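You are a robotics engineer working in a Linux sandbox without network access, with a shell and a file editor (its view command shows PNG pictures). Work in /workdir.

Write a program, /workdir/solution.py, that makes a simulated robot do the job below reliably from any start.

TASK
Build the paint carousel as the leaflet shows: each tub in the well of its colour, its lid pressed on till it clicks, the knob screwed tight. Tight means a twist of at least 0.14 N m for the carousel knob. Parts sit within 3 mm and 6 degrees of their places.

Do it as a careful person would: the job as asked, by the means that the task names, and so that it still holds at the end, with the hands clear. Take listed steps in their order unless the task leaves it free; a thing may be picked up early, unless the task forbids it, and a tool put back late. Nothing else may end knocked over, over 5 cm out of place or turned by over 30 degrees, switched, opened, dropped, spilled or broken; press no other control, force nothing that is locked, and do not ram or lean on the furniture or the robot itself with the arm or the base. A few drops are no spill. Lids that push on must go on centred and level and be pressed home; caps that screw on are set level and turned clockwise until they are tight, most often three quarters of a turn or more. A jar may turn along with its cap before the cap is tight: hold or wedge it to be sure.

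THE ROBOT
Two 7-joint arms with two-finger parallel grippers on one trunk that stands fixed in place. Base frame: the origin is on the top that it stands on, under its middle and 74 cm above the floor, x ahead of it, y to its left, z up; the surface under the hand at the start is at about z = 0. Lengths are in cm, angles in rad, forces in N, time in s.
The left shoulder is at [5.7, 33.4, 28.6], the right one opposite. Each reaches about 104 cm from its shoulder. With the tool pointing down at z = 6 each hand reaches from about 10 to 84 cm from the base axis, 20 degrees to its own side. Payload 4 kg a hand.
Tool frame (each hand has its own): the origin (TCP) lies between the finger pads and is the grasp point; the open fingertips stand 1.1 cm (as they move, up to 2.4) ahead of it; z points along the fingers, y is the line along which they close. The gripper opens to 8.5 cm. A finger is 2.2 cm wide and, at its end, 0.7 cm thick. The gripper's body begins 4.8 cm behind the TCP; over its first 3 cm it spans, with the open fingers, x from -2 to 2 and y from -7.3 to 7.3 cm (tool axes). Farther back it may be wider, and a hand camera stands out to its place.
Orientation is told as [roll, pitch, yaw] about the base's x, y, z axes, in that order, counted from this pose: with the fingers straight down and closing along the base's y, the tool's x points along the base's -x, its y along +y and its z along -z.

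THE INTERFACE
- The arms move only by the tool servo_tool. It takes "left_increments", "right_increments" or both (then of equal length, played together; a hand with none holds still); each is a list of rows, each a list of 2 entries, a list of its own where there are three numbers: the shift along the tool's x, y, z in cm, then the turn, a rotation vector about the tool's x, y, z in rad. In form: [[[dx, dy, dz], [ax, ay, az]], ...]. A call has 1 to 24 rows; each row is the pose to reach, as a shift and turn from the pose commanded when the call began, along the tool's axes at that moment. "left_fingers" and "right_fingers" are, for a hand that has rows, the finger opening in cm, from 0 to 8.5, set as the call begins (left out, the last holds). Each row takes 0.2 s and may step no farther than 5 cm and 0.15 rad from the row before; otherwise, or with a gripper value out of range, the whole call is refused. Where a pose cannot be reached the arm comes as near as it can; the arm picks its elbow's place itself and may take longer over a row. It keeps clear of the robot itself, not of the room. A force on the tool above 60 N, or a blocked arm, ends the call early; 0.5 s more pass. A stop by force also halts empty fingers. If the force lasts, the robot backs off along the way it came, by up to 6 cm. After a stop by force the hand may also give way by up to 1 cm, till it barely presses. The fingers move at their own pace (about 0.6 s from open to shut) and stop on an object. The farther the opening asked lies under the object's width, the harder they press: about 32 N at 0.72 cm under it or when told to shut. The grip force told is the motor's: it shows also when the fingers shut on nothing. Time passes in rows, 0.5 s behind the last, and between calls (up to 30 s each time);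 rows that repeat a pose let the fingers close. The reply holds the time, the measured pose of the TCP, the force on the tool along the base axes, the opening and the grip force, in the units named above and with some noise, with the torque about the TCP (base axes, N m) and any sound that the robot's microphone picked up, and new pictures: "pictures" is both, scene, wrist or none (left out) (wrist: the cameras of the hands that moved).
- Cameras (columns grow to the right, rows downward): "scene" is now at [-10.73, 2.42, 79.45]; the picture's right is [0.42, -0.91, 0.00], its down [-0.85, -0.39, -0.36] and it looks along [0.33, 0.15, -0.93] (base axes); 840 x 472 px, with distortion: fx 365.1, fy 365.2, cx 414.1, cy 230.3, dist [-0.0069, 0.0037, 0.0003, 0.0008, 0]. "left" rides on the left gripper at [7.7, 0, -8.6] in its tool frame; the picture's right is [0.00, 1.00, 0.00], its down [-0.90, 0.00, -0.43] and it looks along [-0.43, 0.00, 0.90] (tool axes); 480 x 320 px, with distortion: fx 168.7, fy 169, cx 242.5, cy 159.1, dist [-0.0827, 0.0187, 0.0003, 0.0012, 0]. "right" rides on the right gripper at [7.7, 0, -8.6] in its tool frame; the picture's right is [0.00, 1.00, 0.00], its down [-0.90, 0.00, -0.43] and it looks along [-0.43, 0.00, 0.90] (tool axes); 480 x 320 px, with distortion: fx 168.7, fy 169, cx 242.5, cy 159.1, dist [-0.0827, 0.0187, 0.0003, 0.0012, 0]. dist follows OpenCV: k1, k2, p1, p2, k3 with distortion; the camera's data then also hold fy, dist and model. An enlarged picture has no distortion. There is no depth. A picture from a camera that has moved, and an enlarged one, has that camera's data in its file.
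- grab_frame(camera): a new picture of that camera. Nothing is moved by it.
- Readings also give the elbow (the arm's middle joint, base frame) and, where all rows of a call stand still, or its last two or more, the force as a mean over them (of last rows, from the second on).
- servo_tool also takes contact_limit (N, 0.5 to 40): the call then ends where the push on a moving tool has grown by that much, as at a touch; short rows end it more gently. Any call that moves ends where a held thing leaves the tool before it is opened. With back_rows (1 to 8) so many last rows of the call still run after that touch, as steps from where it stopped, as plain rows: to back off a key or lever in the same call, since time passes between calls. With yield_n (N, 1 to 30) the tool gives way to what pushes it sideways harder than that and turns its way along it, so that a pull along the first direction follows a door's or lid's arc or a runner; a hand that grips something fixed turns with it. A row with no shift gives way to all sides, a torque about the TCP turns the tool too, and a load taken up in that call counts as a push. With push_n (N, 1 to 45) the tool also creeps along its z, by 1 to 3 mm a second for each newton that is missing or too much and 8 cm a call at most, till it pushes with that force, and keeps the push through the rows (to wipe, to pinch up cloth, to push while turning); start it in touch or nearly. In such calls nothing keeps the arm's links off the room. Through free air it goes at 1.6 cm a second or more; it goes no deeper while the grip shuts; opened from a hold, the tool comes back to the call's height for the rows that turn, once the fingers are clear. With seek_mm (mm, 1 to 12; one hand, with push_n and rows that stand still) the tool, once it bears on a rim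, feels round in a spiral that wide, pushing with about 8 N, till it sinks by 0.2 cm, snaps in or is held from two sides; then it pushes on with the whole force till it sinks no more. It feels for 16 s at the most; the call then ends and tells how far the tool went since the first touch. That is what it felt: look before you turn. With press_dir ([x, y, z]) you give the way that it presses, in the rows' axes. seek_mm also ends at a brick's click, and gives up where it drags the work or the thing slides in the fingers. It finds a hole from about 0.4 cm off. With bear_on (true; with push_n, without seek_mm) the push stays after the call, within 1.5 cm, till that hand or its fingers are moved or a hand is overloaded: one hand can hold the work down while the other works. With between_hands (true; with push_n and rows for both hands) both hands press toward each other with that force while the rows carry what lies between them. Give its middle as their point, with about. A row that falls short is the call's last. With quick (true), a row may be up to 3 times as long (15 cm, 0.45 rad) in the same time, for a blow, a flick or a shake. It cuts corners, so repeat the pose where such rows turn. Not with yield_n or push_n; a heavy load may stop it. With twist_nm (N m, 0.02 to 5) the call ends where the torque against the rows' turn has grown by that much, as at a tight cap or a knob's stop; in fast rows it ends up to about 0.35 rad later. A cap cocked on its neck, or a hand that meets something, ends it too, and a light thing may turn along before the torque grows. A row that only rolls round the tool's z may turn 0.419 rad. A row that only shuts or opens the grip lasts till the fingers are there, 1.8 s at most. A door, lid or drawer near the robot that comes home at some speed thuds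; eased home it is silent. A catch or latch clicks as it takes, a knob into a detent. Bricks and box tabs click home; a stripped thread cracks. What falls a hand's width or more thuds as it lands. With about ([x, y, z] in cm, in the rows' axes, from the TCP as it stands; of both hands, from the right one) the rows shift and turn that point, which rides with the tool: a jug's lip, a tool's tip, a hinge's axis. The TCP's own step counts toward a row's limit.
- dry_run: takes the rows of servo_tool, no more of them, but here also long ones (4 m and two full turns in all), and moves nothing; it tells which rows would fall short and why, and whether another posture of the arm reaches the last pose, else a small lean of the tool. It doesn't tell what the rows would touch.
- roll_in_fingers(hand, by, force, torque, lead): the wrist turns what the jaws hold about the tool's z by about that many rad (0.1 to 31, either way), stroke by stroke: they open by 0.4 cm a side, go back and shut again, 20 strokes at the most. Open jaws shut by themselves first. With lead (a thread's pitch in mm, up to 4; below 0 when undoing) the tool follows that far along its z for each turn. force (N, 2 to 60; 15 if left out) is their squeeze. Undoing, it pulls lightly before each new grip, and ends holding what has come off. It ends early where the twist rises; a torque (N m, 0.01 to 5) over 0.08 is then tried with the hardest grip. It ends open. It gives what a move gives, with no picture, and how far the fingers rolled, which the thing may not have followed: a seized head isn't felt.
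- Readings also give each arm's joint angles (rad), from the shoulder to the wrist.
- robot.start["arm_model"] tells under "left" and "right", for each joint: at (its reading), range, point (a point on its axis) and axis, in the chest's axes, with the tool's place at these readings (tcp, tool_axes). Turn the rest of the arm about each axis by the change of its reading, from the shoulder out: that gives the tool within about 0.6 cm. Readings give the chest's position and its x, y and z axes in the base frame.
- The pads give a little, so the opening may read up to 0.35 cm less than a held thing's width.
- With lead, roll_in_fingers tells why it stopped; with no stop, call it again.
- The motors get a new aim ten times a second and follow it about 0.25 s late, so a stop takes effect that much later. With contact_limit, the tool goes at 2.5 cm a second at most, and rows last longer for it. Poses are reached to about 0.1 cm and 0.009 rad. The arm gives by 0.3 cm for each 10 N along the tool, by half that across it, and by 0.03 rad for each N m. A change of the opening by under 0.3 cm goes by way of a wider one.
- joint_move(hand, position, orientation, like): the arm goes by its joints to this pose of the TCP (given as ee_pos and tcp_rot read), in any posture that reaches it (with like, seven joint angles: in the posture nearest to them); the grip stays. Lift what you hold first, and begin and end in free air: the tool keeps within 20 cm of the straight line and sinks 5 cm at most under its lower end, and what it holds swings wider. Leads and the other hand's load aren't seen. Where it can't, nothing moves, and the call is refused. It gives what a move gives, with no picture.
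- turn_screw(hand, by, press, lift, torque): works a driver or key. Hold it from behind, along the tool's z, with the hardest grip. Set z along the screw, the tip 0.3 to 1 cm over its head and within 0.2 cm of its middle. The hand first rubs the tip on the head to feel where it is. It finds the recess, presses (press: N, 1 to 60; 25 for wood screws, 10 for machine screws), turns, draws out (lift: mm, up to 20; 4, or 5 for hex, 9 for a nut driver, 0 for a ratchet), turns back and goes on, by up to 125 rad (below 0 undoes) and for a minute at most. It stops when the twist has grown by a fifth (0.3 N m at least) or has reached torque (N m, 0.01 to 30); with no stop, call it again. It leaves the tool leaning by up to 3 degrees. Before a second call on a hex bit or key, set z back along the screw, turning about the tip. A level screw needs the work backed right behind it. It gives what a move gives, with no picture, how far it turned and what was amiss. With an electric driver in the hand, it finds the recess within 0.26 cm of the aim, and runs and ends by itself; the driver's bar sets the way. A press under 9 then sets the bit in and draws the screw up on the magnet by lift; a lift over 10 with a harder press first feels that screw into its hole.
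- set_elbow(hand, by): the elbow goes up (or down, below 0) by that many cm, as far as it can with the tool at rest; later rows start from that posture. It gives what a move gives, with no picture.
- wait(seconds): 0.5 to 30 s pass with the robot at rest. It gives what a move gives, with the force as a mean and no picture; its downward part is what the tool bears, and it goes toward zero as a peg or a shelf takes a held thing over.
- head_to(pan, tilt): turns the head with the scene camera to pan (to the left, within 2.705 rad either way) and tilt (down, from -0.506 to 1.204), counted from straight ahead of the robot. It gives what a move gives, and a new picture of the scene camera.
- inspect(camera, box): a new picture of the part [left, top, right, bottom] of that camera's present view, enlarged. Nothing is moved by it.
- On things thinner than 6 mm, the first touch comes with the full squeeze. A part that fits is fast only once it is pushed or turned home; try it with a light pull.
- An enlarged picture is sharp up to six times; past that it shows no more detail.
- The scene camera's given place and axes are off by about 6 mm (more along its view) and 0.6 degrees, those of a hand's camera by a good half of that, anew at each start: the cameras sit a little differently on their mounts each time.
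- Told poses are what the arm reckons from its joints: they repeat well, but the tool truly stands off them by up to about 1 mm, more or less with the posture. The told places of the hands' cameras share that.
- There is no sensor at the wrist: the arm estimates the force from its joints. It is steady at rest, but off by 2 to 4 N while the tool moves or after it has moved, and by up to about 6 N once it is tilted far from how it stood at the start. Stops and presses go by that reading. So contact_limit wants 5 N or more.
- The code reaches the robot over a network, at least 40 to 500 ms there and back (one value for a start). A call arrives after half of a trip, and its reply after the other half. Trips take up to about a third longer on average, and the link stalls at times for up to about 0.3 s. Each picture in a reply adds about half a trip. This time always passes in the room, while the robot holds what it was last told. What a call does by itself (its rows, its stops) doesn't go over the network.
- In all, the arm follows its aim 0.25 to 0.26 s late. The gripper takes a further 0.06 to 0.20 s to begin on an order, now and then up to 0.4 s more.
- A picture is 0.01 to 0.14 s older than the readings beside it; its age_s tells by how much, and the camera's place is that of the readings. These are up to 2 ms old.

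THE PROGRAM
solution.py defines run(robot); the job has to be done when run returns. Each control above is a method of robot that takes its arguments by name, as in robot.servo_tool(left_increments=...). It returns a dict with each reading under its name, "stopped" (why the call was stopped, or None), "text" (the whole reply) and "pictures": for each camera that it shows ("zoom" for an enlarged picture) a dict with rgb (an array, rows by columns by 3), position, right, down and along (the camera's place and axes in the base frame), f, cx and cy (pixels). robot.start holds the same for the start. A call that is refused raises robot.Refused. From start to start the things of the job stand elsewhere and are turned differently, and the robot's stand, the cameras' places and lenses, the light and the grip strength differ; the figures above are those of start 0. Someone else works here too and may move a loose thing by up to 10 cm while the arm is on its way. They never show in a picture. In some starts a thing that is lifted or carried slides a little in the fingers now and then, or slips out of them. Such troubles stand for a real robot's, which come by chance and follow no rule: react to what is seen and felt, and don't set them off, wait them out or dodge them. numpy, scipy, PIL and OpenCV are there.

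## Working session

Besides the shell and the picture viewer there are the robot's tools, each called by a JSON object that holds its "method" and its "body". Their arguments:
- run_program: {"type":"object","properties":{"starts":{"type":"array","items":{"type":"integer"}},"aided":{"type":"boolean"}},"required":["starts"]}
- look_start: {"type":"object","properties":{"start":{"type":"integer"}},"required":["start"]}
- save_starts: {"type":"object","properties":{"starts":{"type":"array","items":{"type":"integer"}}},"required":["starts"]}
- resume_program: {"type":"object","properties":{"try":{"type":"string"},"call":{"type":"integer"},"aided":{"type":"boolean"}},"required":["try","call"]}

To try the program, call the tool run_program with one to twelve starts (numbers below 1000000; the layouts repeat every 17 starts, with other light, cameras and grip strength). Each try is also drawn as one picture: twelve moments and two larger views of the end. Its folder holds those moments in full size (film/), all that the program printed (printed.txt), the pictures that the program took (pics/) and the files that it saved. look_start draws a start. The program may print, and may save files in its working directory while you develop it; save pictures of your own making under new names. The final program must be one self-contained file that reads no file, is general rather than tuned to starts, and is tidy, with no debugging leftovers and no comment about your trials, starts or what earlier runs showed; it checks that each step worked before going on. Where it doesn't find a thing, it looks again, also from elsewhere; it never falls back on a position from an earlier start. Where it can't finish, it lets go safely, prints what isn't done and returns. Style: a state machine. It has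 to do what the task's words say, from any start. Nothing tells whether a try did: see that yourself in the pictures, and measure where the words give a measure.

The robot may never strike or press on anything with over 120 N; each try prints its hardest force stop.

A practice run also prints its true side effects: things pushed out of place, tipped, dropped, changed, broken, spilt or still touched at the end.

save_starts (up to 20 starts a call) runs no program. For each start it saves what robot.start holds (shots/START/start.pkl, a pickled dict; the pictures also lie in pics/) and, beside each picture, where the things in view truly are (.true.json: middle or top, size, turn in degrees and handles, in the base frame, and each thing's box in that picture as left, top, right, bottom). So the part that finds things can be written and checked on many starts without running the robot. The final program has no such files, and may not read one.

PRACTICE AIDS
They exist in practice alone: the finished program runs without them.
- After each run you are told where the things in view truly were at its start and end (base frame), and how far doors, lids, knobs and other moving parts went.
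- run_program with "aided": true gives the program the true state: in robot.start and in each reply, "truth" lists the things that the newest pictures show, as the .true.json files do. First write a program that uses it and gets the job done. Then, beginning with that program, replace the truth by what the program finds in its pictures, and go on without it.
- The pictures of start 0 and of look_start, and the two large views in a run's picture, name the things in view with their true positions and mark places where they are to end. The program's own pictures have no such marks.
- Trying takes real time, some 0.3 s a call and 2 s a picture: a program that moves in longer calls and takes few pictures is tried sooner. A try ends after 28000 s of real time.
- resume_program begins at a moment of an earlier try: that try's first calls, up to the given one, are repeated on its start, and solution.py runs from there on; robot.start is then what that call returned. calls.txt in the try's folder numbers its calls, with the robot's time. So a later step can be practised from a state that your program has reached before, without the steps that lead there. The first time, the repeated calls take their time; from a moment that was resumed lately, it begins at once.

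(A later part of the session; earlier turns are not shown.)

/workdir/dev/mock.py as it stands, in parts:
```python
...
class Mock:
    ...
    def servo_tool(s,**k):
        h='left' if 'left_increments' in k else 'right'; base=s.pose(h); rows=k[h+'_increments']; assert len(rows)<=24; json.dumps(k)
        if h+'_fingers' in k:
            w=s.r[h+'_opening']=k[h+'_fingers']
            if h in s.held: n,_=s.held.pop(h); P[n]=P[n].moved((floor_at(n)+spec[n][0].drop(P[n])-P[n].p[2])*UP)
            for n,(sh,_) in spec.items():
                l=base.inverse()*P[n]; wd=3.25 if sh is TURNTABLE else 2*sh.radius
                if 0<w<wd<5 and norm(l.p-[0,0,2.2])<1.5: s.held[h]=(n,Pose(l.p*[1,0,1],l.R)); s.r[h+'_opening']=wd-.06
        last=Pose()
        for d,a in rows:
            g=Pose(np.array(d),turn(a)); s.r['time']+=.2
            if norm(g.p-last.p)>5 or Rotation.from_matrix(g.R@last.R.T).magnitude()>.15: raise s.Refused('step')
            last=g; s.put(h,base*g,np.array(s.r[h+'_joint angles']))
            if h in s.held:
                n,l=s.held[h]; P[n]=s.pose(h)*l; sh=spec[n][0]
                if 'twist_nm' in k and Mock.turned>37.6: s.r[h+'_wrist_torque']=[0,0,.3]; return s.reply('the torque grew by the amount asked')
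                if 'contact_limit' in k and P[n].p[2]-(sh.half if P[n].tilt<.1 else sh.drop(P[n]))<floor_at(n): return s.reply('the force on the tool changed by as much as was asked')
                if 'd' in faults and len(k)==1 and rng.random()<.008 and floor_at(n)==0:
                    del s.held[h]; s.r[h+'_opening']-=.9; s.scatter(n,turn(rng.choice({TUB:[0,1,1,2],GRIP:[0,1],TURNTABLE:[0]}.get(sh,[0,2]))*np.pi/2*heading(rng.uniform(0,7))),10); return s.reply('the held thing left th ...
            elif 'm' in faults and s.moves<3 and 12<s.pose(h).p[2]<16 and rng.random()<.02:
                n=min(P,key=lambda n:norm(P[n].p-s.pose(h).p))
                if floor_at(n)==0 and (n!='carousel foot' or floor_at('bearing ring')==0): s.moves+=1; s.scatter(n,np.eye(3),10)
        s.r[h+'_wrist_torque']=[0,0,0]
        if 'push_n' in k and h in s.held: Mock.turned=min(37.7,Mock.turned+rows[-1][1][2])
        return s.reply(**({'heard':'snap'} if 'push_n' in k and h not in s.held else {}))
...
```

```bash
cd /workdir && sed -i 's/the force on the tool changed by as much as was asked/touch/; s/      call servo/  s/' runs/014_start17/log.txt && awk '/APPROACH bearing/,/APPROACH yellow tub/' runs/014_start17/log.txt | grep -v "    at " | cut -c1-175; grep -m2 supports runs/014_start17/log.txt
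```

```text
[66] APPROACH bearing ring [21.55 31.87  1.28] t25.2
[91]     fit v11 bearing ring 19.6 [21.58 31.85  1.18] t25.0 true ([21.6, 31.9, 1.2], 25, 152.0)
[91] GRASP bearing ring 
[98]     took [-0.06  0.    1.95] t179.8 3.4 18.1
[99]     supports [0.78, 0.82]
[99] CARRY bearing ring 
[102]     locate v13 1 [34.02 19.97  0.  ]
[103]     hold v15 [-0.26 -0.06  1.99] t179.2 [ 0.    0.01 -1.  ]
[103]     supports [0.86, 0.69, 0.81, 0.31, 0.8]
[103] MOUNT bearing ring [34.01 19.97  2.35]
[114]   s {'contact_limit': 7} stopped in row 14 (right hand): the force on the tool change  [34.05, 19.81, 7.23] F [0.5, 3.9, -2.7] T [0.06, -0.14, 0.11] 
[117] CHECK bearing ring 
[119]     fit v16 bearing ring 13.0 [33.99 20.01  2.21] t0.2 true ([34.0, 20.0, 2.4], 0, 158.0)
[119] APPROACH turntable [35.76 42.63  2.61] t0.3
[132]     supports [0.67]
[132] GRASP turntable 
[138]     took [ 0.05 -0.    2.52] t179.9 3.28 19.7
[140]     supports [0.65, 0.64]
[140] CARRY turntable 
[144]     locate v19 1 [33.99 20.1   0.  ]
[146]     hold v21 [-0.25  0.07  2.53] t179.7 [-0.  0. -1.]
[146]     supports [0.76, 0.13, 0.5, 0.53, 0.19, 0.18]
[146] MOUNT turntable [33.99 20.1   4.7 ]
[152]   s {'contact_limit': 7} stopped in row 20 (left hand): the force on the tool changed  [34.1, 20.33, 14.03] F [1.7, -1.7, -1.2] T [0.16, 0.16, -0.02] 
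[154]   s {'contact_limit': 7} stopped in row 4 (left hand): the force on the tool changed   [34.08, 20.3, 13.39] F [2.4, -1.0, -2.5] T [0.13, 0.21, 0.18] 
[155]   s {'contact_limit': 7} stopped in row 2 (left hand): the force on the tool changed   [34.09, 20.28, 13.34] F [2.9, -2.0, -3.2] T [0.2, 0.4, 0.11] 
[156]   s {'contact_limit': 7} stopped in row 3 (left hand): the force on the tool changed   [34.08, 20.26, 13.29] F [2.5, -3.1, -2.6] T [0.2, 0.38, 0.14] 
[157]   s {'contact_limit': 7} stopped in row 3 (left hand): the force on the tool changed   [34.09, 20.25, 13.24] F [1.4, -1.6, -3.8] T [0.11, 0.25, 0.09] 
[160] CHECK turntable 
[161]     supports [0.67]
[161] APPROACH carrying grip [43.33 26.86  1.81] t0.7
[163]     fit v23 carrying grip 22.0 [43.37 27.01  1.79] t0.0 true ([43.4, 26.9, 1.8], 0, 179.0)
[163] GRASP carrying grip 
[169]     took [ 0.05 -0.    2.1 ] t180.0 2.36 18.7
[171]     supports [0.7, 0.8]
[171] CARRY carrying grip 
[174]     locate v25 1 [33.96 20.09  0.  ]
[176]     hold v27 [-0.24  0.07  2.1 ] t179.7 [ 0.    0.01 -1.  ]
[176]     supports [0.72, 0.58, 0.7, 0.25, 0.25]
[176] MOUNT carrying grip [33.99 20.11  8.3 ]
[184]   s {'contact_limit': 7} stopped in row 3 (left hand): the force on the tool changed   [34.12, 20.25, 12.79] F [1.1, -2.1, -3.6] T [0.06, -0.07, 0.16] 
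[185]   s {'contact_limit': 7} stopped in row 3 (left hand): the force on the tool changed   [34.12, 20.25, 12.74] F [0.5, -1.7, -1.5] T [0.11, 0.05, 0.15] 
[186]   s {'contact_limit': 7} stopped in row 3 (left hand): the force on the tool changed   [34.1, 20.22, 12.7] F [1.1, -0.9, 0.5] T [-0.04, 0.11, -0.05] 
[187]   s {'contact_limit': 7} stopped in row 3 (left hand): the force on the tool changed   [34.13, 20.22, 12.47] F [0.7, -2.1, 0.7] T [0.14, 0.07, 0.06] 
[190] CHECK carrying grip 
[191]     fit v28 carrying grip 18.8 [34.03 20.12  8.31] t0.1 true ([34.0, 20.0, 8.3], 0, -172.0)
[191] APPROACH knob [21.3  60.25  1.28] t0.9
[196]     fit v29 knob 16.9 [21.51 60.46  0.93] t0.8 true ([21.5, 60.4, 0.9], 0, -110.0)
[196] GRASP knob 
[203]     took [-0.02  0.    1.67] t179.7 3.16 18.1
[204]     supports [0.83, 0.78]
[204] CARRY knob 
[209]     locate v31 1 [33.96 20.12  0.  ]
[211]     hold v33 [-0.27  0.06  1.79] t179.3 [-0.01  0.   -1.  ]
[211]     supports [0.69, 0.61, 0.67, 0.67, 0.66]
[211] MOUNT knob [34.02 20.17 11.15]
[215]   s {'contact_limit': 7} stopped in row 8 (left hand): the force on the tool changed   [34.27, 20.41, 13.65] F [1.0, -1.2, 1.9] T [0.22, 0.23, 0.17] 
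[220]   s {'push_n': 8, 'twist_nm': 0.3} None  [33.82, 19.95, 13.42] F [0.6, -0.8, 7.9] T [0.33, 0.27, 0.09] 
[224]   s {'push_n': 8, 'twist_nm': 0.3} None  [33.93, 20.18, 13.36] F [2.3, -5.2, 8.0] T [-0.06, 0.1, 0.01] 
[227] CHECK knob 
[227]     fit v34 knob 21.4 [34.06 20.1  11.87] t0.5 true ([34.0, 20.0, 11.9], 0, -27.0)
[227] SCREW knob [34.06 20.1  11.87] t0.5
[292]       call roll_ {'hand': 'left', 'by': 12.566370614359172, 'force': 30, 'torque': 0.25, 'lead': 1.25} None  [34.01, 20.0, 13.25] F [0.3, -0.6, 1.0] T [0.18, -0.02, 0.03
[354]       call roll_ {'hand': 'left', 'by': 12.566370614359172, 'force': 30, 'torque': 0.25, 'lead': 1.25} None  [33.97, 20.05, 13.1] F [0.0, -0.8, 1.4] T [0.15, 0.07, 0.02]
[412]       call roll_ {'hand': 'left', 'by': 12.566370614359172, 'force': 30, 'torque': 0.25, 'lead': 1.25} the twist at the wrist rose to the torque asked for  [33.99, 19.99
[412] CHECK knob 
[413]     fit v35 knob 21.9 [34.07 20.12 11.14] t0.5 true ([34.0, 20.0, 11.2], 0, 131.0)
[413] APPROACH red tub [ 27.68 -10.14   2.49] t1.0
[417]     fit v36 red tub 30.5 [27.68 -9.94  2.69] t0.3 true ([27.6, -10.0, 2.8], 0, 98.0)
[417]     fit v36 red lid 17.7 [ 28.69 -10.54   1.34] t175.3 true ([21.6, 4.9, 1.5], 0, -91.0)
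[417] GRASP red tub 
[424]     took [ 0.01 -0.    2.09] t179.8 3.2 17.5
[426]     supports [0.79, 0.81]
[426] CARRY red tub 
[429]     locate v38 1 [34.06 20.11  0.  ]
[430]     hold v40 [-0.14  0.07  2.15] t179.5 [-0.01 -0.   -1.  ]
[430]     supports [0.63, 0.53, 0.66, 0.32, 0.29]
[430] MOUNT red tub [28.21 20.11  5.6 ]
[437]   s {'contact_limit': 7} stopped in row 18 (left hand): the force on the tool changed  [28.12, 20.07, 7.53] F [1.1, -0.1, 1.7] T [0.0, -0.03, 0.26] 
[440] CHECK red tub 
[442]     fit v41 red tub 27.5 [28.24 20.14  5.41] t0.3 true ([28.1, 20.1, 5.6], 0, 98.0)
[442] APPROACH yellow tub [28.05 -0.6   3.05] t0.7
[53]     supports [0.81, 0.85, 0.85, 0.88, 0.83, 0.83, 0.68, 0.83, 0.85, 0.85, 0.76, 0.86]
[66]     supports [0.68]
```

```bash
cd /workdir && awk '/MOUNT red lid/,0' runs/014_start17/log.txt | grep -E "MOUNT|  s |fit .* lid .* 7\.|TROUB" | sed 's/ T \[.*//' | cut -c1-150
```

```text
[646] MOUNT red lid [28.22 20.03  7.55]
[652]   s {'contact_limit': 7} stopped in row 13 (right hand): the force on the tool change  [28.51, 19.83, 9.44] F [-1.4, 1.0, 2.2]
[656]     fit v75 red lid 15.7 [28.46 19.77  7.79] t0.8 true ([28.3, 19.9, 7.6], 0, -91.0)
[665]   s {'push_n': 20} None HEARD snap [28.33, 19.97, 10.27] F [-3.3, -3.3, 20.1]
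[667]     fit v76 red lid 17.0 [28.33 19.83  7.66] t0.6 true ([28.3, 20.0, 7.5], 0, -91.0)
[685] MOUNT yellow lid [32.35 14.55  7.55]
[692]   s {'right_fingers': 4.8} None HEARD snap [32.44, 14.28, 9.51] F [-0.8, 0.3, -0.5]
[695]     fit v82 yellow lid 17.2 [32.41 14.32  7.8 ] t0.8 true ([32.3, 14.5, 7.6], 0, -175.0)
[703]   s {'push_n': 20} None  [32.48, 14.38, 10.4] F [-3.0, -4.6, 19.3]
[705]     fit v83 yellow lid 18.2 [32.45 14.33  7.8 ] t0.7 true ([32.4, 14.5, 7.6], 0, -175.0)
[722] MOUNT green lid [38.8  16.76  7.55]
[732]     fit v89 green lid 16.9 [38.93 16.72  7.77] t0.6 true ([38.8, 16.7, 7.6], 0, -15.0)
[741]   s {'push_n': 20} None HEARD snap [39.15, 16.91, 10.25] F [-0.8, -2.8, 19.4]
[743]     fit v90 green lid 16.7 [38.91 16.8   7.63] t0.4 true ([38.8, 16.8, 7.5], 0, -15.0)
[767] MOUNT blue lid [38.49 23.74  7.55]
[776]     fit v96 blue lid 14.8 [38.58 23.8   7.84] t1.5 true ([38.5, 23.7, 7.6], 0, 125.0)
[784]   s {'push_n': 20} None HEARD snap [38.62, 24.02, 10.26] F [-0.2, -3.0, 19.5]
[786]     fit v97 blue lid 16.7 [38.52 23.66  7.43] t179.8 true ([38.5, 23.6, 7.5], 0, 124.0)
[786]   !!! TROUBLE check blue lid it does not sit in its place [38.63 23.88 16.1 ]
[790]     fit v98 blue lid 17.5 [38.53 23.66  7.62] t0.3 true ([38.5, 23.6, 7.5], 0, 124.0)
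[802] MOUNT blue lid [38.45 23.68  7.55]
[812]     fit v103 blue lid 17.4 [38.6  23.65  7.62] t0.8 true ([38.6, 23.6, 7.5], 0, 108.0)
[823]   s {'contact_limit': 7} stopped in row 7 (right hand): the force on the tool changed  [40.14, 9.49, 3.01] F [0.3, 1.1, 2.0]
[824]   s {'contact_limit': 7} stopped in row 2 (right hand): the force on the tool changed  [40.13, 9.59, 3.0] F [-0.4, 1.7, 1.5]
[824]   !!! TROUBLE grasp purple lid the fingers met something [40.13  9.59  3.  ]
[840] MOUNT purple lid [31.98 25.36  7.55]
[850]     fit v111 purple lid 14.6 [32.08 25.28  7.69] t0.6 true ([32.0, 25.3, 7.6], 0, -23.0)
[857]   s {'contact_limit': 6} stopped in row 12 (right hand): the force on the tool change  [32.09, 25.37, 10.51] F [0.8, 0.6, 1.9]
[860]   s {'push_n': 20} None HEARD snap [32.18, 25.53, 10.27] F [-0.9, -2.8, 19.8]
[862]     fit v112 purple lid 14.3 [32.04 25.29  7.59] t0.3 true ([32.0, 25.4, 7.5], 0, -23.0)
```

```bash
cd /workdir; ls; wc -l src/* dev/*; cat mk.sh; cat src/00_head.py src/10_shapes.py
```

```text
__pycache__
dev
mk.sh
pics
runs
shots
show_truth.py
solution.py
src
start0
    82 src/00_head.py
    84 src/10_shapes.py
   182 src/20_vision.py
   183 src/30_find.py
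   129 src/35_world.py
   293 src/40_robot.py
   491 src/50_job.py
    16 dev/cal1.py
    25 dev/cal2.py
    17 dev/cal3.py
    20 dev/col1.py
    40 dev/common.py
    15 dev/det1.py
    19 dev/det2.py
    14 dev/det3.py
    10 dev/det4.py
    60 dev/hook.py
   110 dev/mock.py
    13 dev/mont.py
    62 dev/probe.py
    73 dev/profiles.py
     9 dev/see.py
    17 dev/shapefit.py
  1964 total
#!/bin/bash
cd /workdir; cat src/*.py > solution.py; [ "$1" = final ] || cat dev/hook.py $1 >> solution.py; python -m py_compile solution.py && wc -l solution.py
"""Builds the paint carousel: ring, turntable, grip and knob on the post, tubs in the wells, lids on the tubs.

Every part is a solid of revolution, so one edge fitter measures them all: on the table, between the
fingers and on the carousel. A state machine takes the parts in the leaflet's order, and checks each
step by sight, touch or sound before it goes on.
"""
import contextlib
import itertools
from dataclasses import dataclass, field
from enum import Enum
from functools import cached_property

import cv2
import numpy as np
from scipy import ndimage
from scipy.spatial import ConvexHull, cKDTree
from scipy.spatial.distance import cdist
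from scipy.spatial.transform import Rotation

UP = np.array([0.0, 0.0, 1.0])
COLOURS = ("red", "yellow", "green", "blue", "purple")  # the wells, counter-clockwise from above


# ---------------------------------------------------------------- geometry

def norm(v):
    return np.linalg.norm(v, axis=-1)


def unit(v):
    return v / np.maximum(norm(v), 1e-9)[..., None]


def wrap(angle):
    return (angle + np.pi) % (2 * np.pi) - np.pi


def heading(angle):
    return np.stack([np.cos(angle), np.sin(angle), np.zeros_like(angle)], -1)


def bearing(v):
    return np.arctan2(v[..., 1], v[..., 0])


def turn(vector):
    return Rotation.from_rotvec(vector).as_matrix()


def swing(a, b):
    """The smallest rotation that takes direction a to direction b."""
    cross = np.cross(a, b)
    about = unit(cross) if norm(cross) > 1e-7 else np.array([1.0, 0.0, 0.0])
    return turn(about * np.arctan2(norm(cross), a @ b))


@dataclass(frozen=True)
class Pose:
    p: np.ndarray = field(default_factory=lambda: np.zeros(3))
    R: np.ndarray = field(default_factory=lambda: np.eye(3))

    def __mul__(self, other):
        return Pose(self.apply(other.p), self.R @ other.R)

    def apply(self, points):
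        return np.asarray(points) @ self.R.T + self.p

    def inverse(self):
        return Pose(-self.p @ self.R, self.R.T)

    def moved(self, shift):
        return Pose(self.p + shift, self.R)

    @property
    def axis(self):
        return self.R[:, 2]

    @property
    def tilt(self):
        return np.arccos(np.clip(self.R[2, 2], -1, 1))


# ---------------------------------------------------------------- the parts' shapes

class Shape:
    """Solids of revolution side by side. An outline is a closed list of (radius, height above the
    bottom); the shape's origin is its middle."""

    def __init__(self, outline, *satellites, step=0.25):
        self.radius, self.height = np.max(outline, 0)
        self.half = self.height / 2
        self.step = step
        faces, points, tangents = [], [], []
        for corners, at in [(outline, np.zeros(3)), *satellites]:
            corners = np.array(corners, float) - [0, self.half]
            sides = np.roll(corners, -1, 0) - corners
            for (r, z), side, before in zip(corners, sides, np.roll(sides, 1, 0)):
                if r > 0 or side[0] > 0:
                    faces.append([at[0], at[1], r, z, *side])
                if r > 0 and unit(side) @ unit(before) < 0.9:
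                    a = np.linspace(0, 2 * np.pi, max(20, int(2 * np.pi * r / step)), endpoint=False)
                    points.append(at + r * heading(a) + z * UP)
                    tangents.append(heading(a + np.pi / 2))
        self.faces = np.array(faces)
        self.creases, self.tangents = np.vstack(points), np.vstack(tangents)

    def hides(self, points, eye):
        """Which points the solid hides from the eye, all in its own frame."""
        x, y, r, z, dr, dz = self.faces.T
        ray = unit(eye - points)
        rise = np.where(abs(ray[:, 2:]) < 1e-4, 1e-4, ray[:, 2:])
        t0, dt = (z - points[:, 2:]) / rise, dz / rise
        x0, y0 = points[:, :1] - x + t0 * ray[:, :1], points[:, 1:2] - y + t0 * ray[:, 1:2]
        dx, dy = dt * ray[:, :1], dt * ray[:, 1:2]
        a, b, c = dx**2 + dy**2 - dr**2 + 1e-12, x0 * dx + y0 * dy - r * dr, x0**2 + y0**2 - r**2
        root = b * b - a * c
        hidden = np.zeros(len(points), bool)
        for sign in (-1, 1):
            s = (sign * np.sqrt(np.maximum(root, 0)) - b) / a
            hidden |= ((root > 0) & (s >= 0) & (s <= 1) & (t0 + s * dt > 0.01)).any(1)
        return hidden

    def edges(self, eye):
        """Points and tangents of the creases and wall silhouettes that the eye sees."""
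        points, tangents = [self.creases], [self.tangents]
        for x, y, r, z, dr, dz in self.faces:
            way = eye[:2] - [x, y]
            if dr == 0 and dz > 0.4 and norm(way) > r:
                heights = np.arange(z + self.step / 4, z + dz, self.step)[:, None] * UP
                for sign in (-1, 1):
                    side = heading(bearing(way) + sign * np.arccos(r / norm(way)))
                    points.append([x, y, 0] + (r + 0.002) * side + heights)
                    tangents.append(np.tile(UP, (len(heights), 1)))
        points, tangents = np.vstack(points), np.vstack(tangents)
        seen = ~self.hides(points, eye)
        return points[seen], tangents[seen]

    def drop(self, pose):
        """How far the lowest point lies under the middle."""
        return self.half * abs(np.cos(pose.tilt)) + self.radius * np.sin(pose.tilt)


def sleeve(radius, height):
    return Shape([(0.68, 0), (radius - 0.06, 0), (radius, 0.06), (radius, height - 0.06), (radius - 0.06, height),
                  (0.68, height), (0.53, height - 0.16), (0.53, 0.16)])


WELL_PLACES = 5.83 * heading(np.arange(5) * 2 * np.pi / 5)
WELL_OUTLINE = np.array([(1.68, 0), (2.04, 0), (2.04, 0.94), (1.9, 0.94), (1.68, 0.77)])
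WELL_FLOOR = 0.79
WELL = Shape(WELL_OUTLINE)
SHOULDER = 10.05  # where the post narrows to its threaded stud
STUD_OUTLINE = np.array([(0.49, 0), (0.39, 0.1), (0.39, 0.88), (0.305, 0.97), (0, 0.97)])
STUD = Shape([(0, 0), *STUD_OUTLINE], step=0.08)
FOOT = Shape([(0, 0), (6.5, 0), (6.5, 0.74), (4, 1.35), (0.49, 1.8), *(STUD_OUTLINE + [0, SHOULDER])])
PITCH = 0.125
TURNTABLE = Shape([(0.52, 0), (8.3, 0), (8.3, WELL_FLOOR), (1.62, WELL_FLOOR), (1.62, 3.6), (0.52, 3.6)],
                  *[(WELL_OUTLINE + [0, WELL_FLOOR], place) for place in WELL_PLACES], step=0.4)
RING = sleeve(1.7, 1.1)
GRIP = sleeve(1.2, 3.6)
KNOB = Shape([(0, 1), (0.44, 1), (0.44, 0), (1.587, 0), (1.587, 1.375), (1.197, 1.8), (0, 1.8)])
TUB = Shape([(0, 0), (1.45, 0), (1.6, 0.15), (1.6, 3.17), (1.43, 3.2), (1.43, 3.68), (1.345, 3.8), (1.2, 3.8),
             (1.2, 3.52), (0, 3.52)])
LID = Shape([(0, 0.62), (1.45, 0.62), (1.45, 0.12), (1.59, 0), (1.737, 0), (1.737, 0.96), (1.65, 1.1), (0, 1.1)])
```

```bash
cd /workdir; cat src/20_vision.py src/30_find.py
```

```text
# ---------------------------------------------------------------- pictures

class View:
    """An undistorted picture with its camera."""

    TURN_WEIGHT = 5.0  # pixels of distance that count as much as half a radian of edge direction

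    def __init__(self, rgb, f, centre, camera):
        self.rgb, self.f, self.centre, self.camera = np.clip(rgb, 0, 255).astype(np.uint8), f, centre, camera
        self.size = np.array(self.rgb.shape[1::-1])
        self.screens = []  # (shape, pose) of things that stand in the way

    def around(self, point, radius):
        """The part of the picture round a point."""
        middle, half = self.project(point), 1.15 * radius * self.scale(point) + 8
        u0, v0 = np.clip(middle - half, 0, self.size - 16).astype(int)
        u1, v1 = np.clip(middle + half, 16, self.size).astype(int)
        part = View(self.rgb[v0:v1, u0:u1], self.f, self.centre - [u0, v0], self.camera)
        part.screens = self.screens
        return part

    def project(self, points):
        local = (np.asarray(points) - self.camera.p) @ self.camera.R
        return self.centre + self.f * local[..., :2] / np.maximum(local[..., 2:], 1e-3)

    def on_plane(self, pixels, z):
        flat = (np.asarray(pixels, float) - self.centre) / self.f
        ray = flat @ self.camera.R[:, :2].T + self.camera.axis
        return self.camera.p + ray * (z - self.camera.p[2]) / np.minimum(ray[..., 2:], -1e-3)

    def scale(self, point):
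        """Pixels to the centimetre at a point."""
        return self.f / max((point - self.camera.p) @ self.camera.axis, 1.0)

    def within(self, pixels, margin=3):
        return ((pixels >= margin) & (pixels <= self.size - 1 - margin)).all(-1)

    def sample(self, image, pixels):
        u, v = np.moveaxis(np.clip(np.rint(pixels), 0, self.size - 1).astype(int), -1, 0)
        return image[v, u]

    def smooth(self, colour_space):
        return cv2.cvtColor(cv2.GaussianBlur(self.rgb.astype(np.float32) / 256, (0, 0), 1.1), colour_space)

    @cached_property
    def lab(self):
        return self.smooth(cv2.COLOR_RGB2Lab)

    @cached_property
    def hsv(self):
        return cv2.split(self.smooth(cv2.COLOR_RGB2HSV))

    @cached_property
    def edges(self):
        """Colour edges to a fraction of a pixel: their places, the angles of their normals, their weights."""
        gx, gy = (cv2.Sobel(self.lab, cv2.CV_32F, *order, scale=1 / 8) for order in ((1, 0), (0, 1)))
        xx, yy, xy = (gx * gx).sum(2), (gy * gy).sum(2), (gx * gy).sum(2)
        strength = np.sqrt((xx + yy + np.hypot(xx - yy, 2 * xy)) / 2)
        floor = max(0.2, 2.4 * np.percentile(strength, 35))
        v, u = np.nonzero(strength > floor)
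        angle = np.arctan2(2 * xy[v, u], (xx - yy)[v, u]) / 2
        nu, nv, peak = np.cos(angle), np.sin(angle), strength[v, u]
        ahead, behind, *flanks = (ndimage.map_coordinates(strength, [v + s * nv, u + s * nu], order=1, mode="nearest")
                                  for s in (1, -1, 3, -3))
        weight = np.clip(2 * (peak - 1.3 * np.minimum(*flanks)) / floor - 0.7, 0, 1)  # soft shadows get none
        ridge = (peak >= ahead) & (peak > behind) & (weight > 0.1)
        offset = (ahead - behind) / np.maximum(2 * (2 * peak - ahead - behind), 1e-6)
        return np.column_stack([u + offset * nu, v + offset * nv])[ridge], angle[ridge], weight[ridge]

    def edge_key(self, pixels, angle):
        return np.column_stack([pixels, self.TURN_WEIGHT * heading(2 * angle)[:, :2]])

    @cached_property
    def edge_tree(self):
        return cKDTree(self.edge_key(*self.edges[:2]))

    @cached_property
    def edge_distances(self):
        """For each of eight edge directions, every pixel's distance to such an edge."""
        places, angle, weight = self.edges
        u, v = np.clip(np.rint(places), 0, self.size - 1).astype(int).T
        maps = []
        for k in range(8):
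            like = (abs(wrap(2 * angle - k * np.pi / 4)) < 0.62) & (weight > 0.6)
            blank = np.ones(self.rgb.shape[:2], np.uint8)
            blank[v[like], u[like]] = 0
            maps.append(cv2.distanceTransform(blank, cv2.DIST_L2, 3))
        return np.minimum(np.stack(maps), 50)

    def outline(self, shape, pose):
        """The shape's edges that should show in this picture, in the shape's frame."""
        points, tangents = shape.edges(pose.inverse().apply(self.camera.p))
        seen = self.within(self.project(pose.apply(points)))
        for other, place in self.screens:
            back = place.inverse()
            seen &= ~other.hides((back * pose).apply(points), back.apply(self.camera.p))
        return points[seen], tangents[seen]

    def draw(self, outline, pose):
        """An outline's points in the room, their pixels and the angles of their normals in the picture."""
        points = pose.apply(outline[0])
        pixels = self.project(points)
        along = self.project(points + 0.01 * outline[1] @ pose.R.T) - pixels
        return points, pixels, bearing(along) + np.pi / 2

    def match(self, outline, pose, tolerance):
        """Pairs each outline point with the nearest like edge. Gives the points, their misses in pixels,
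        how the misses change as the points move, and how far each pair is to be trusted."""
        points, pixels, angle = self.draw(outline, pose)
        distance, nearest = self.edge_tree.query(self.edge_key(pixels, angle))
        normal = heading(angle)[:, :2]
        miss = ((pixels - self.edges[0][nearest]) * normal).sum(1)
        astray = np.maximum(distance**2 - miss**2, 0) / (2.5 + tolerance / 2)**2
        trust = self.edges[2][nearest] * np.exp(-(miss / tolerance)**2 / 2 - astray**2)
        depth = (points - self.camera.p) @ self.camera.axis
        slope = np.column_stack([self.f * normal, -(normal * (pixels - self.centre)).sum(1)]) / depth[:, None]
        return points, miss, slope @ self.camera.R.T, trust


@dataclass
class Fit:
    pose: Pose
    support: float  # the share of the expected edges that were found
    length: float  # centimetres of expected edge in a picture
    camera_error: Pose = None

    @property
    def merit(self):
        return (self.support - 0.25) * self.length


def slide(shape, pose, view, span):
    """Shifts a pose across the picture, at its own height and by up to `span` cm, to where its edges fit best."""
    outline = view.outline(shape, pose)
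    if len(outline[0]) < 12:
        return Fit(pose, 0.0, 0.0)
    _, pixels, angle = view.draw([part[::1 + len(part) // 200] for part in outline], pose)
    layer = np.rint(angle / (np.pi / 8)).astype(int) % 8
    shift, step = np.zeros(2), max(1.0, 0.1 * view.scale(pose.p))
    for step, count in ((step, int(span * view.scale(pose.p) / step) + 1), (step / 3, 3)):
        shifts = shift + step * (np.indices([2 * count + 1] * 2).reshape(2, -1).T - count)
        u, v = np.moveaxis(np.clip(np.rint(pixels + shifts[:, None]), 0, view.size - 1).astype(int), -1, 0)
        scores = (1 / (1 + (view.edge_distances[layer, v, u] / (0.7 + 0.7 * step))**2)).mean(1)
        shift = shifts[scores.argmax()]
    place = view.on_plane(view.project(pose.p) + shift, pose.p[2])
    return Fit(Pose(place, pose.R), scores.max(), len(outline[0]) * shape.step)


def refine(shape, pose, views, spread, frame=np.eye(3), start=4.0, camera_spread=None):
    """Fits a pose to the edges of some pictures. `spread` tells how far it may be off: three shifts and
    three turns along the axes of `frame`. With `camera_spread`, the error of the camera's mount is fitted too."""
    guess, cameras, error = pose, [view.camera for view in views], np.zeros(6)
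    hold = np.zeros((12, 12))
    hold[:6, :6] = np.kron(np.eye(2), frame.T) / np.array(spread)[:, None]
    hold[6:, 6:] = np.diag(1 / np.array(camera_spread or [1e-6] * 6))
    for index, tolerance in enumerate([*np.geomspace(start, 1.0, 8), 1.0, 1.0]):
        if index % 5 == 0:
            outlines = [view.outline(shape, pose) for view in views]
        strayed = np.r_[pose.p - guess.p, Rotation.from_matrix(pose.R @ guess.R.T).as_rotvec(), error]
        rows, misses, trusts = [hold], [hold @ strayed], []
        for view, outline in zip(views, outlines):
            if len(outline[0]) < 12 or len(view.edges[0]) == 0:
                continue
            points, miss, slope, trust = view.match(outline, pose, tolerance)
            weight = np.sqrt(trust * min(1, 60 / len(trust))) / (0.5 * tolerance)
            axes, lever = view.camera.R, points - view.camera.p
            rows.append(weight[:, None] * np.hstack([slope, np.cross(points - pose.p, slope),
                                                     -slope @ axes, -np.cross(lever, slope) @ axes]))
            misses.append(weight * miss)
            trusts.append(trust)
        if not trusts:
            return Fit(pose, 0.0, 0.0, Pose())
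        change = -np.linalg.lstsq(np.vstack(rows), np.concatenate(misses), rcond=None)[0]
        pose, error = Pose(pose.p + change[:3], turn(change[3:6]) @ pose.R), error + change[6:]
        camera_error = Pose(error[:3], turn(error[3:]))
        if camera_spread:
            for view, camera in zip(views, cameras):
                view.camera = camera * camera_error
    trust = np.concatenate(trusts)
    return Fit(pose, trust.mean(), len(trust) * shape.step / len(trusts), camera_error)


# ---------------------------------------------------------------- finding things

PAINTS = {  # hue and its leeway in degrees, range of saturation, range of brightness
    "red": (357, 16, 0.30, 1.0, 0.15, 1.0),
    "yellow": (53, 12, 0.42, 1.0, 0.30, 1.0),
    "green": (120, 28, 0.24, 1.0, 0.12, 1.0),
    "blue": (221, 20, 0.28, 1.0, 0.20, 1.0),
    "purple": (280, 28, 0.20, 1.0, 0.15, 1.0),
    "slate": (150, 50, 0.08, 0.5, 0.10, 0.7),
    "black": (0, 180, 0.0, 0.27, 0.0, 0.62),
    "white": (0, 180, 0.0, 0.19, 0.40, 1.0),
    "brown": (38, 27, 0.0, 1.0, 0.0, 1.0),
    "cloth": (30, 30, 0.54, 1.0, 0.15, 1.0),
}
WOOD = np.array([1.165, 1.0, 0.75])
CELL = 0.3
GRID = np.mgrid[-3:102:CELL, -78:78:CELL, 0:1][..., 0].transpose(1, 2, 0)  # the table's plane, as far as the arms reach


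def colour_gain(rgb):
    """The factors that take a camera's colour cast out, judged by the bright wood that fills its picture."""
    h, s, v = cv2.split(cv2.cvtColor(rgb.astype(np.float32), cv2.COLOR_RGB2HSV))
    wood = rgb[(abs(h - 38) < 23) & (s > 0.15) & (v > np.median(v))]
    gain = np.clip(WOOD / np.median(wood / wood[:, 1:2], 0), 0.85, 1.15) if len(wood) else np.ones(3)
    return gain / gain.min()


def painted(view, paint):
    hue, leeway, *bounds = PAINTS[paint]
    h, s, v = view.hsv
    return (((abs((h - hue + 180) % 360 - 180) <= leeway) | (s < 0.16 - 2 * bounds[0])) & (s >= bounds[0]) & (s <= bounds[1])
            & (v > bounds[2]) & (v <= bounds[3])).astype(np.float32)


def from_above(view, image, z):
    """An image laid on the grid at height z."""
    return cv2.remap(image, np.clip(view.project(GRID + z * UP), -9, 9999).astype(np.float32), None, cv2.INTER_LINEAR)


def blurred(plan, width):
    return cv2.GaussianBlur(plan.astype(np.float32), (0, 0), width / CELL)


def edge_plan(view, z, factor=1.0):
    """Centimetres of edge to the square centimetre on the grid at height z."""
    pixels, _, weight = view.edges
    points = view.on_plane(pixels, z)
    length = (points - view.camera.p) @ view.camera.axis / view.f
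    bounds = np.column_stack([GRID[0, 0, :2] - CELL / 2, GRID[-1, -1, :2] + CELL / 2])
    return np.histogram2d(*points[:, :2].T, GRID.shape[:2], bounds, weights=weight * length * factor / CELL**2)[0]


def peaks(plan, floor):
    cells = (plan > floor) & (plan == ndimage.maximum_filter(plan, 9))
    return GRID[cells][np.argsort(-plan[cells])]


def roundness(view, z):
    """High on the grid where edges of all directions crowd together."""
    def harmonic(order):
        return np.hypot(*(blurred(edge_plan(view, z, factor), 1.25) for factor in heading(order * view.edges[1]).T[:2]))

    return harmonic(0) - 0.8 * harmonic(2) - 0.5 * harmonic(4)


def credit(shape, paint, pose, view):
    """How well a part at a pose explains a picture, in centimetres of edge. Its silhouette has to part the
    paint from something else all round, and the edges inside it have to be its own."""
    outline, scale = view.outline(shape, pose), view.scale(pose.p)
    if len(outline[0]) < 30 or len(view.edges[0]) == 0 or not view.within(view.project(pose.p), scale):
        return -99.0
    _, pixels, angle = view.draw(outline, pose)
    tolerance, sides = 0.6 + 0.025 * scale, ConvexHull(pixels).equations
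    outward = pixels @ sides[:, :2].T + sides[:, 2]
    rim = outward.max(1) > -0.01 * scale
    normal = sides[outward[rim].argmax(1), :2]
    inner, outer = (pixels[rim] + sign * (1.2 + 0.08 * scale) * normal for sign in (-1, 1))
    mask = painted(view, paint)
    parted = np.minimum(norm(view.sample(view.lab, inner) - view.sample(view.lab, outer)) / 6, 1)
    parted *= view.match(outline, pose, tolerance)[3][rim] * (0.5 + 0.5 * view.sample(mask, inner))
    inner, outer = (view.sample(mask, pixels[rim] + sign * 0.22 * scale * normal) for sign in (-1, 1))
    parted = np.maximum(parted, 0.75 * inner * (1 - outer))
    closed = np.average(parted, weights=1 / (normal @ normal.T > 0.93).sum(1))
    inside = (view.edges[0] @ sides[:, :2].T + sides[:, 2]).max(1) < -2 * tolerance
    places, angles, weights = (column[inside] for column in view.edges)
    apart = places[:, None] - pixels
    own = ((abs((apart * heading(angle)[:, :2]).sum(2)) < 1.3 * tolerance) & (norm(apart) < shape.step * scale)
           & (np.cos(2 * (angles[:, None] - angle)) > 0.7)).any(1)
    filled = view.sample(mask, np.linspace(view.project(pose.p), pixels[rim], 7)[1:5]).mean()
    return (30 * (closed - 0.5) + 70 * min(filled - 0.3, 0)
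            + closed * weights[own].sum() / scale - min(0.4 * weights[~own].sum() / scale, 3))


def stances(shape):
    """The ways in which a loose part may rest, by kind: upright, leaning, lying, and upside down."""
    kinds = [(0.0, 1), (0.4, 8), (np.pi / 2, 18), (np.pi, 1), (np.pi - 0.4, 8)]
    return [turn(tilt * heading(np.arange(count) * 2 * np.pi / count))
            for tilt, count in kinds[:3 if shape in (RING, GRIP) else 5]]


def fit_loose(part, point, view, floors=(0.45,)):
    """The best (credit, pose) of a part that shows near a point, whichever way it rests."""
    near, pixel, fits = view.around(point, 4.4), view.project(point), []
    for floor, kind in itertools.product(floors, stances(part.shape)):
        place = view.on_plane(pixel, floor + part.shape.drop(Pose(R=kind[0])))
        guess = max((slide(part.shape, Pose(place, R), near, 1.7) for R in kind), key=lambda fit: fit.merit).pose
        pose = refine(part.shape, guess, [near], [1, 1, 0.4, 0.06, 0.06, 0.15], start=max(2, 0.14 * near.scale(point))).pose
        oddness = 0.8 * min(pose.tilt, 1.6) + 2 * max(abs(pose.p[2] - place[2]) - 0.7, 0)
        fits.append((credit(part.shape, part.paint, pose, near) - oddness, pose))
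    return max(fits, key=lambda fit: fit[0])


def likely_places(view, paint):
    """Points at which a small part of a paint may lie, the likeliest first."""
    share = blurred(from_above(view, painted(view, paint), 1.5), 0.9)
    return peaks(share**2 * np.sqrt(np.maximum(roundness(view, 1.5), 0)), 0.08) + 1.5 * UP


def find_foot(view, sway):
    seeds = peaks(blurred(from_above(view, painted(view, "slate"), 1.0), 3.5), 0.3)[:4]
    fits = []
    for seed in seeds:
        near = view.around(seed + 3 * UP, 11)
        guess = slide(FOOT, Pose(seed + FOOT.half * UP), near, 3.5)
        fits.append(refine(FOOT, guess.pose, [near], [1, 1, sway, 1e-3, 1e-3, 1e-3]))
    return max(fits, key=lambda fit: fit.merit, default=Fit(Pose(), 0.0, 0.0))


def find_turntable(view, floor, sway):
    """Finds the five coloured wells in their order, and from them the turntable."""
    z = floor + WELL_FLOOR + WELL.height
    rim = (abs(norm(np.mgrid[-8:9, -8:9].T * CELL) - 1.85) < 0.25).astype(np.float32)
    wells = [np.sqrt(abs(cv2.filter2D(from_above(view, painted(view, colour), z - 0.3), -1, rim / rim.sum())))
             for colour in COLOURS]
    votes = []
    for R in turn(np.linspace(0, 2 * np.pi, 90, endpoint=False)[:, None] * UP):
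        shifts = np.rint(-(WELL_PLACES @ R.T)[:, :2] / CELL).astype(int)
        plan = sum(np.roll(well, shift, (0, 1)) for well, shift in zip(wells, shifts))
        votes.append((plan.max(), Pose(GRID.reshape(-1, 3)[plan.argmax()] + (floor + TURNTABLE.half) * UP, R)))
    guess = max(votes, key=lambda vote: vote[0])[1]
    near = view.around(guess.p, 10)
    return refine(TURNTABLE, slide(TURNTABLE, guess, near, 1.0).pose, [near], [1, 1, 10 * sway, sway, sway, 0.1],
                  start=0.25 * near.scale(guess.p))


def find_leaflet(view):
    """Columns that fill the leaflet's stand: a white A3 sheet that leans back."""
    def sheet(across, up):
        return np.stack(np.broadcast_arrays(0.454 * up, across, 0.891 * up), -1).reshape(-1, 3)

    def border(out):
        across, up = np.linspace(-21 - out, 21 + out, 9), np.linspace(-out, 29.7 + out, 7)
        return np.vstack([sheet(across, up[[0, -1], None]), sheet(across[[0, -1], None], up)])

    def whiteness(points, blur):
        pixels = view.project(points)
        return (view.within(pixels) * (view.sample(blur, pixels) - 0.5)).mean(-1)

    white, best = painted(view, "white"), (0, np.array([50.0, 0, 0]), 0.0)
    for step, count, turns in ((3.0, 20, np.arange(42) * 0.15), (1.0, 4, np.arange(-3, 4) * 0.05), (0.3, 4, np.arange(-4, 5) * 0.01)):
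        blur = cv2.blur(white, (int(step * view.scale(best[1])) + 1,) * 2)
        places = best[1] + step * np.mgrid[-count:count + 1, -count:count + 1, 0:1].reshape(3, -1).T
        tries = []
        for yaw in best[2] + turns:
            inner, middle, outer = (whiteness(places[:, None] + border(out) @ turn(yaw * UP).T, blur)
                                    for out in (-step - 0.2, -9, step + 0.2))
            score = inner + middle / 2 - outer
            tries.append((score.max(), places[score.argmax()], yaw))
        best = max(tries, key=lambda entry: entry[0])
    points = Pose(best[1], turn(best[2] * UP)).apply(sheet(np.linspace(-20.4, 20.4, 28), np.arange(1.5, 42, 3.0)[:, None]))
    return np.column_stack([points[:, :2], np.full(len(points), 0.9), np.minimum(points[:, 2], 27)])


def find_heaps(view):
    """Columns under all that may be part of a heap of cloth."""
    cloth = cv2.morphologyEx(painted(view, "cloth"), cv2.MORPH_CLOSE, np.ones((5, 5)))
    layers = np.cumprod([from_above(view, cloth, z) > 0.5 for z in range(1, 13)], 0)
    inside = ndimage.distance_transform_edt(ndimage.binary_opening(layers[0], iterations=int(2.7 / CELL))) * CELL
    tops = np.minimum(layers.sum(0), 2 + 2 * inside)[::5, ::5]
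    cells = inside[::5, ::5] > 0.4
    return np.column_stack([GRID[::5, ::5][cells][:, :2], np.full(cells.sum(), 1.0), tops[cells]])
```

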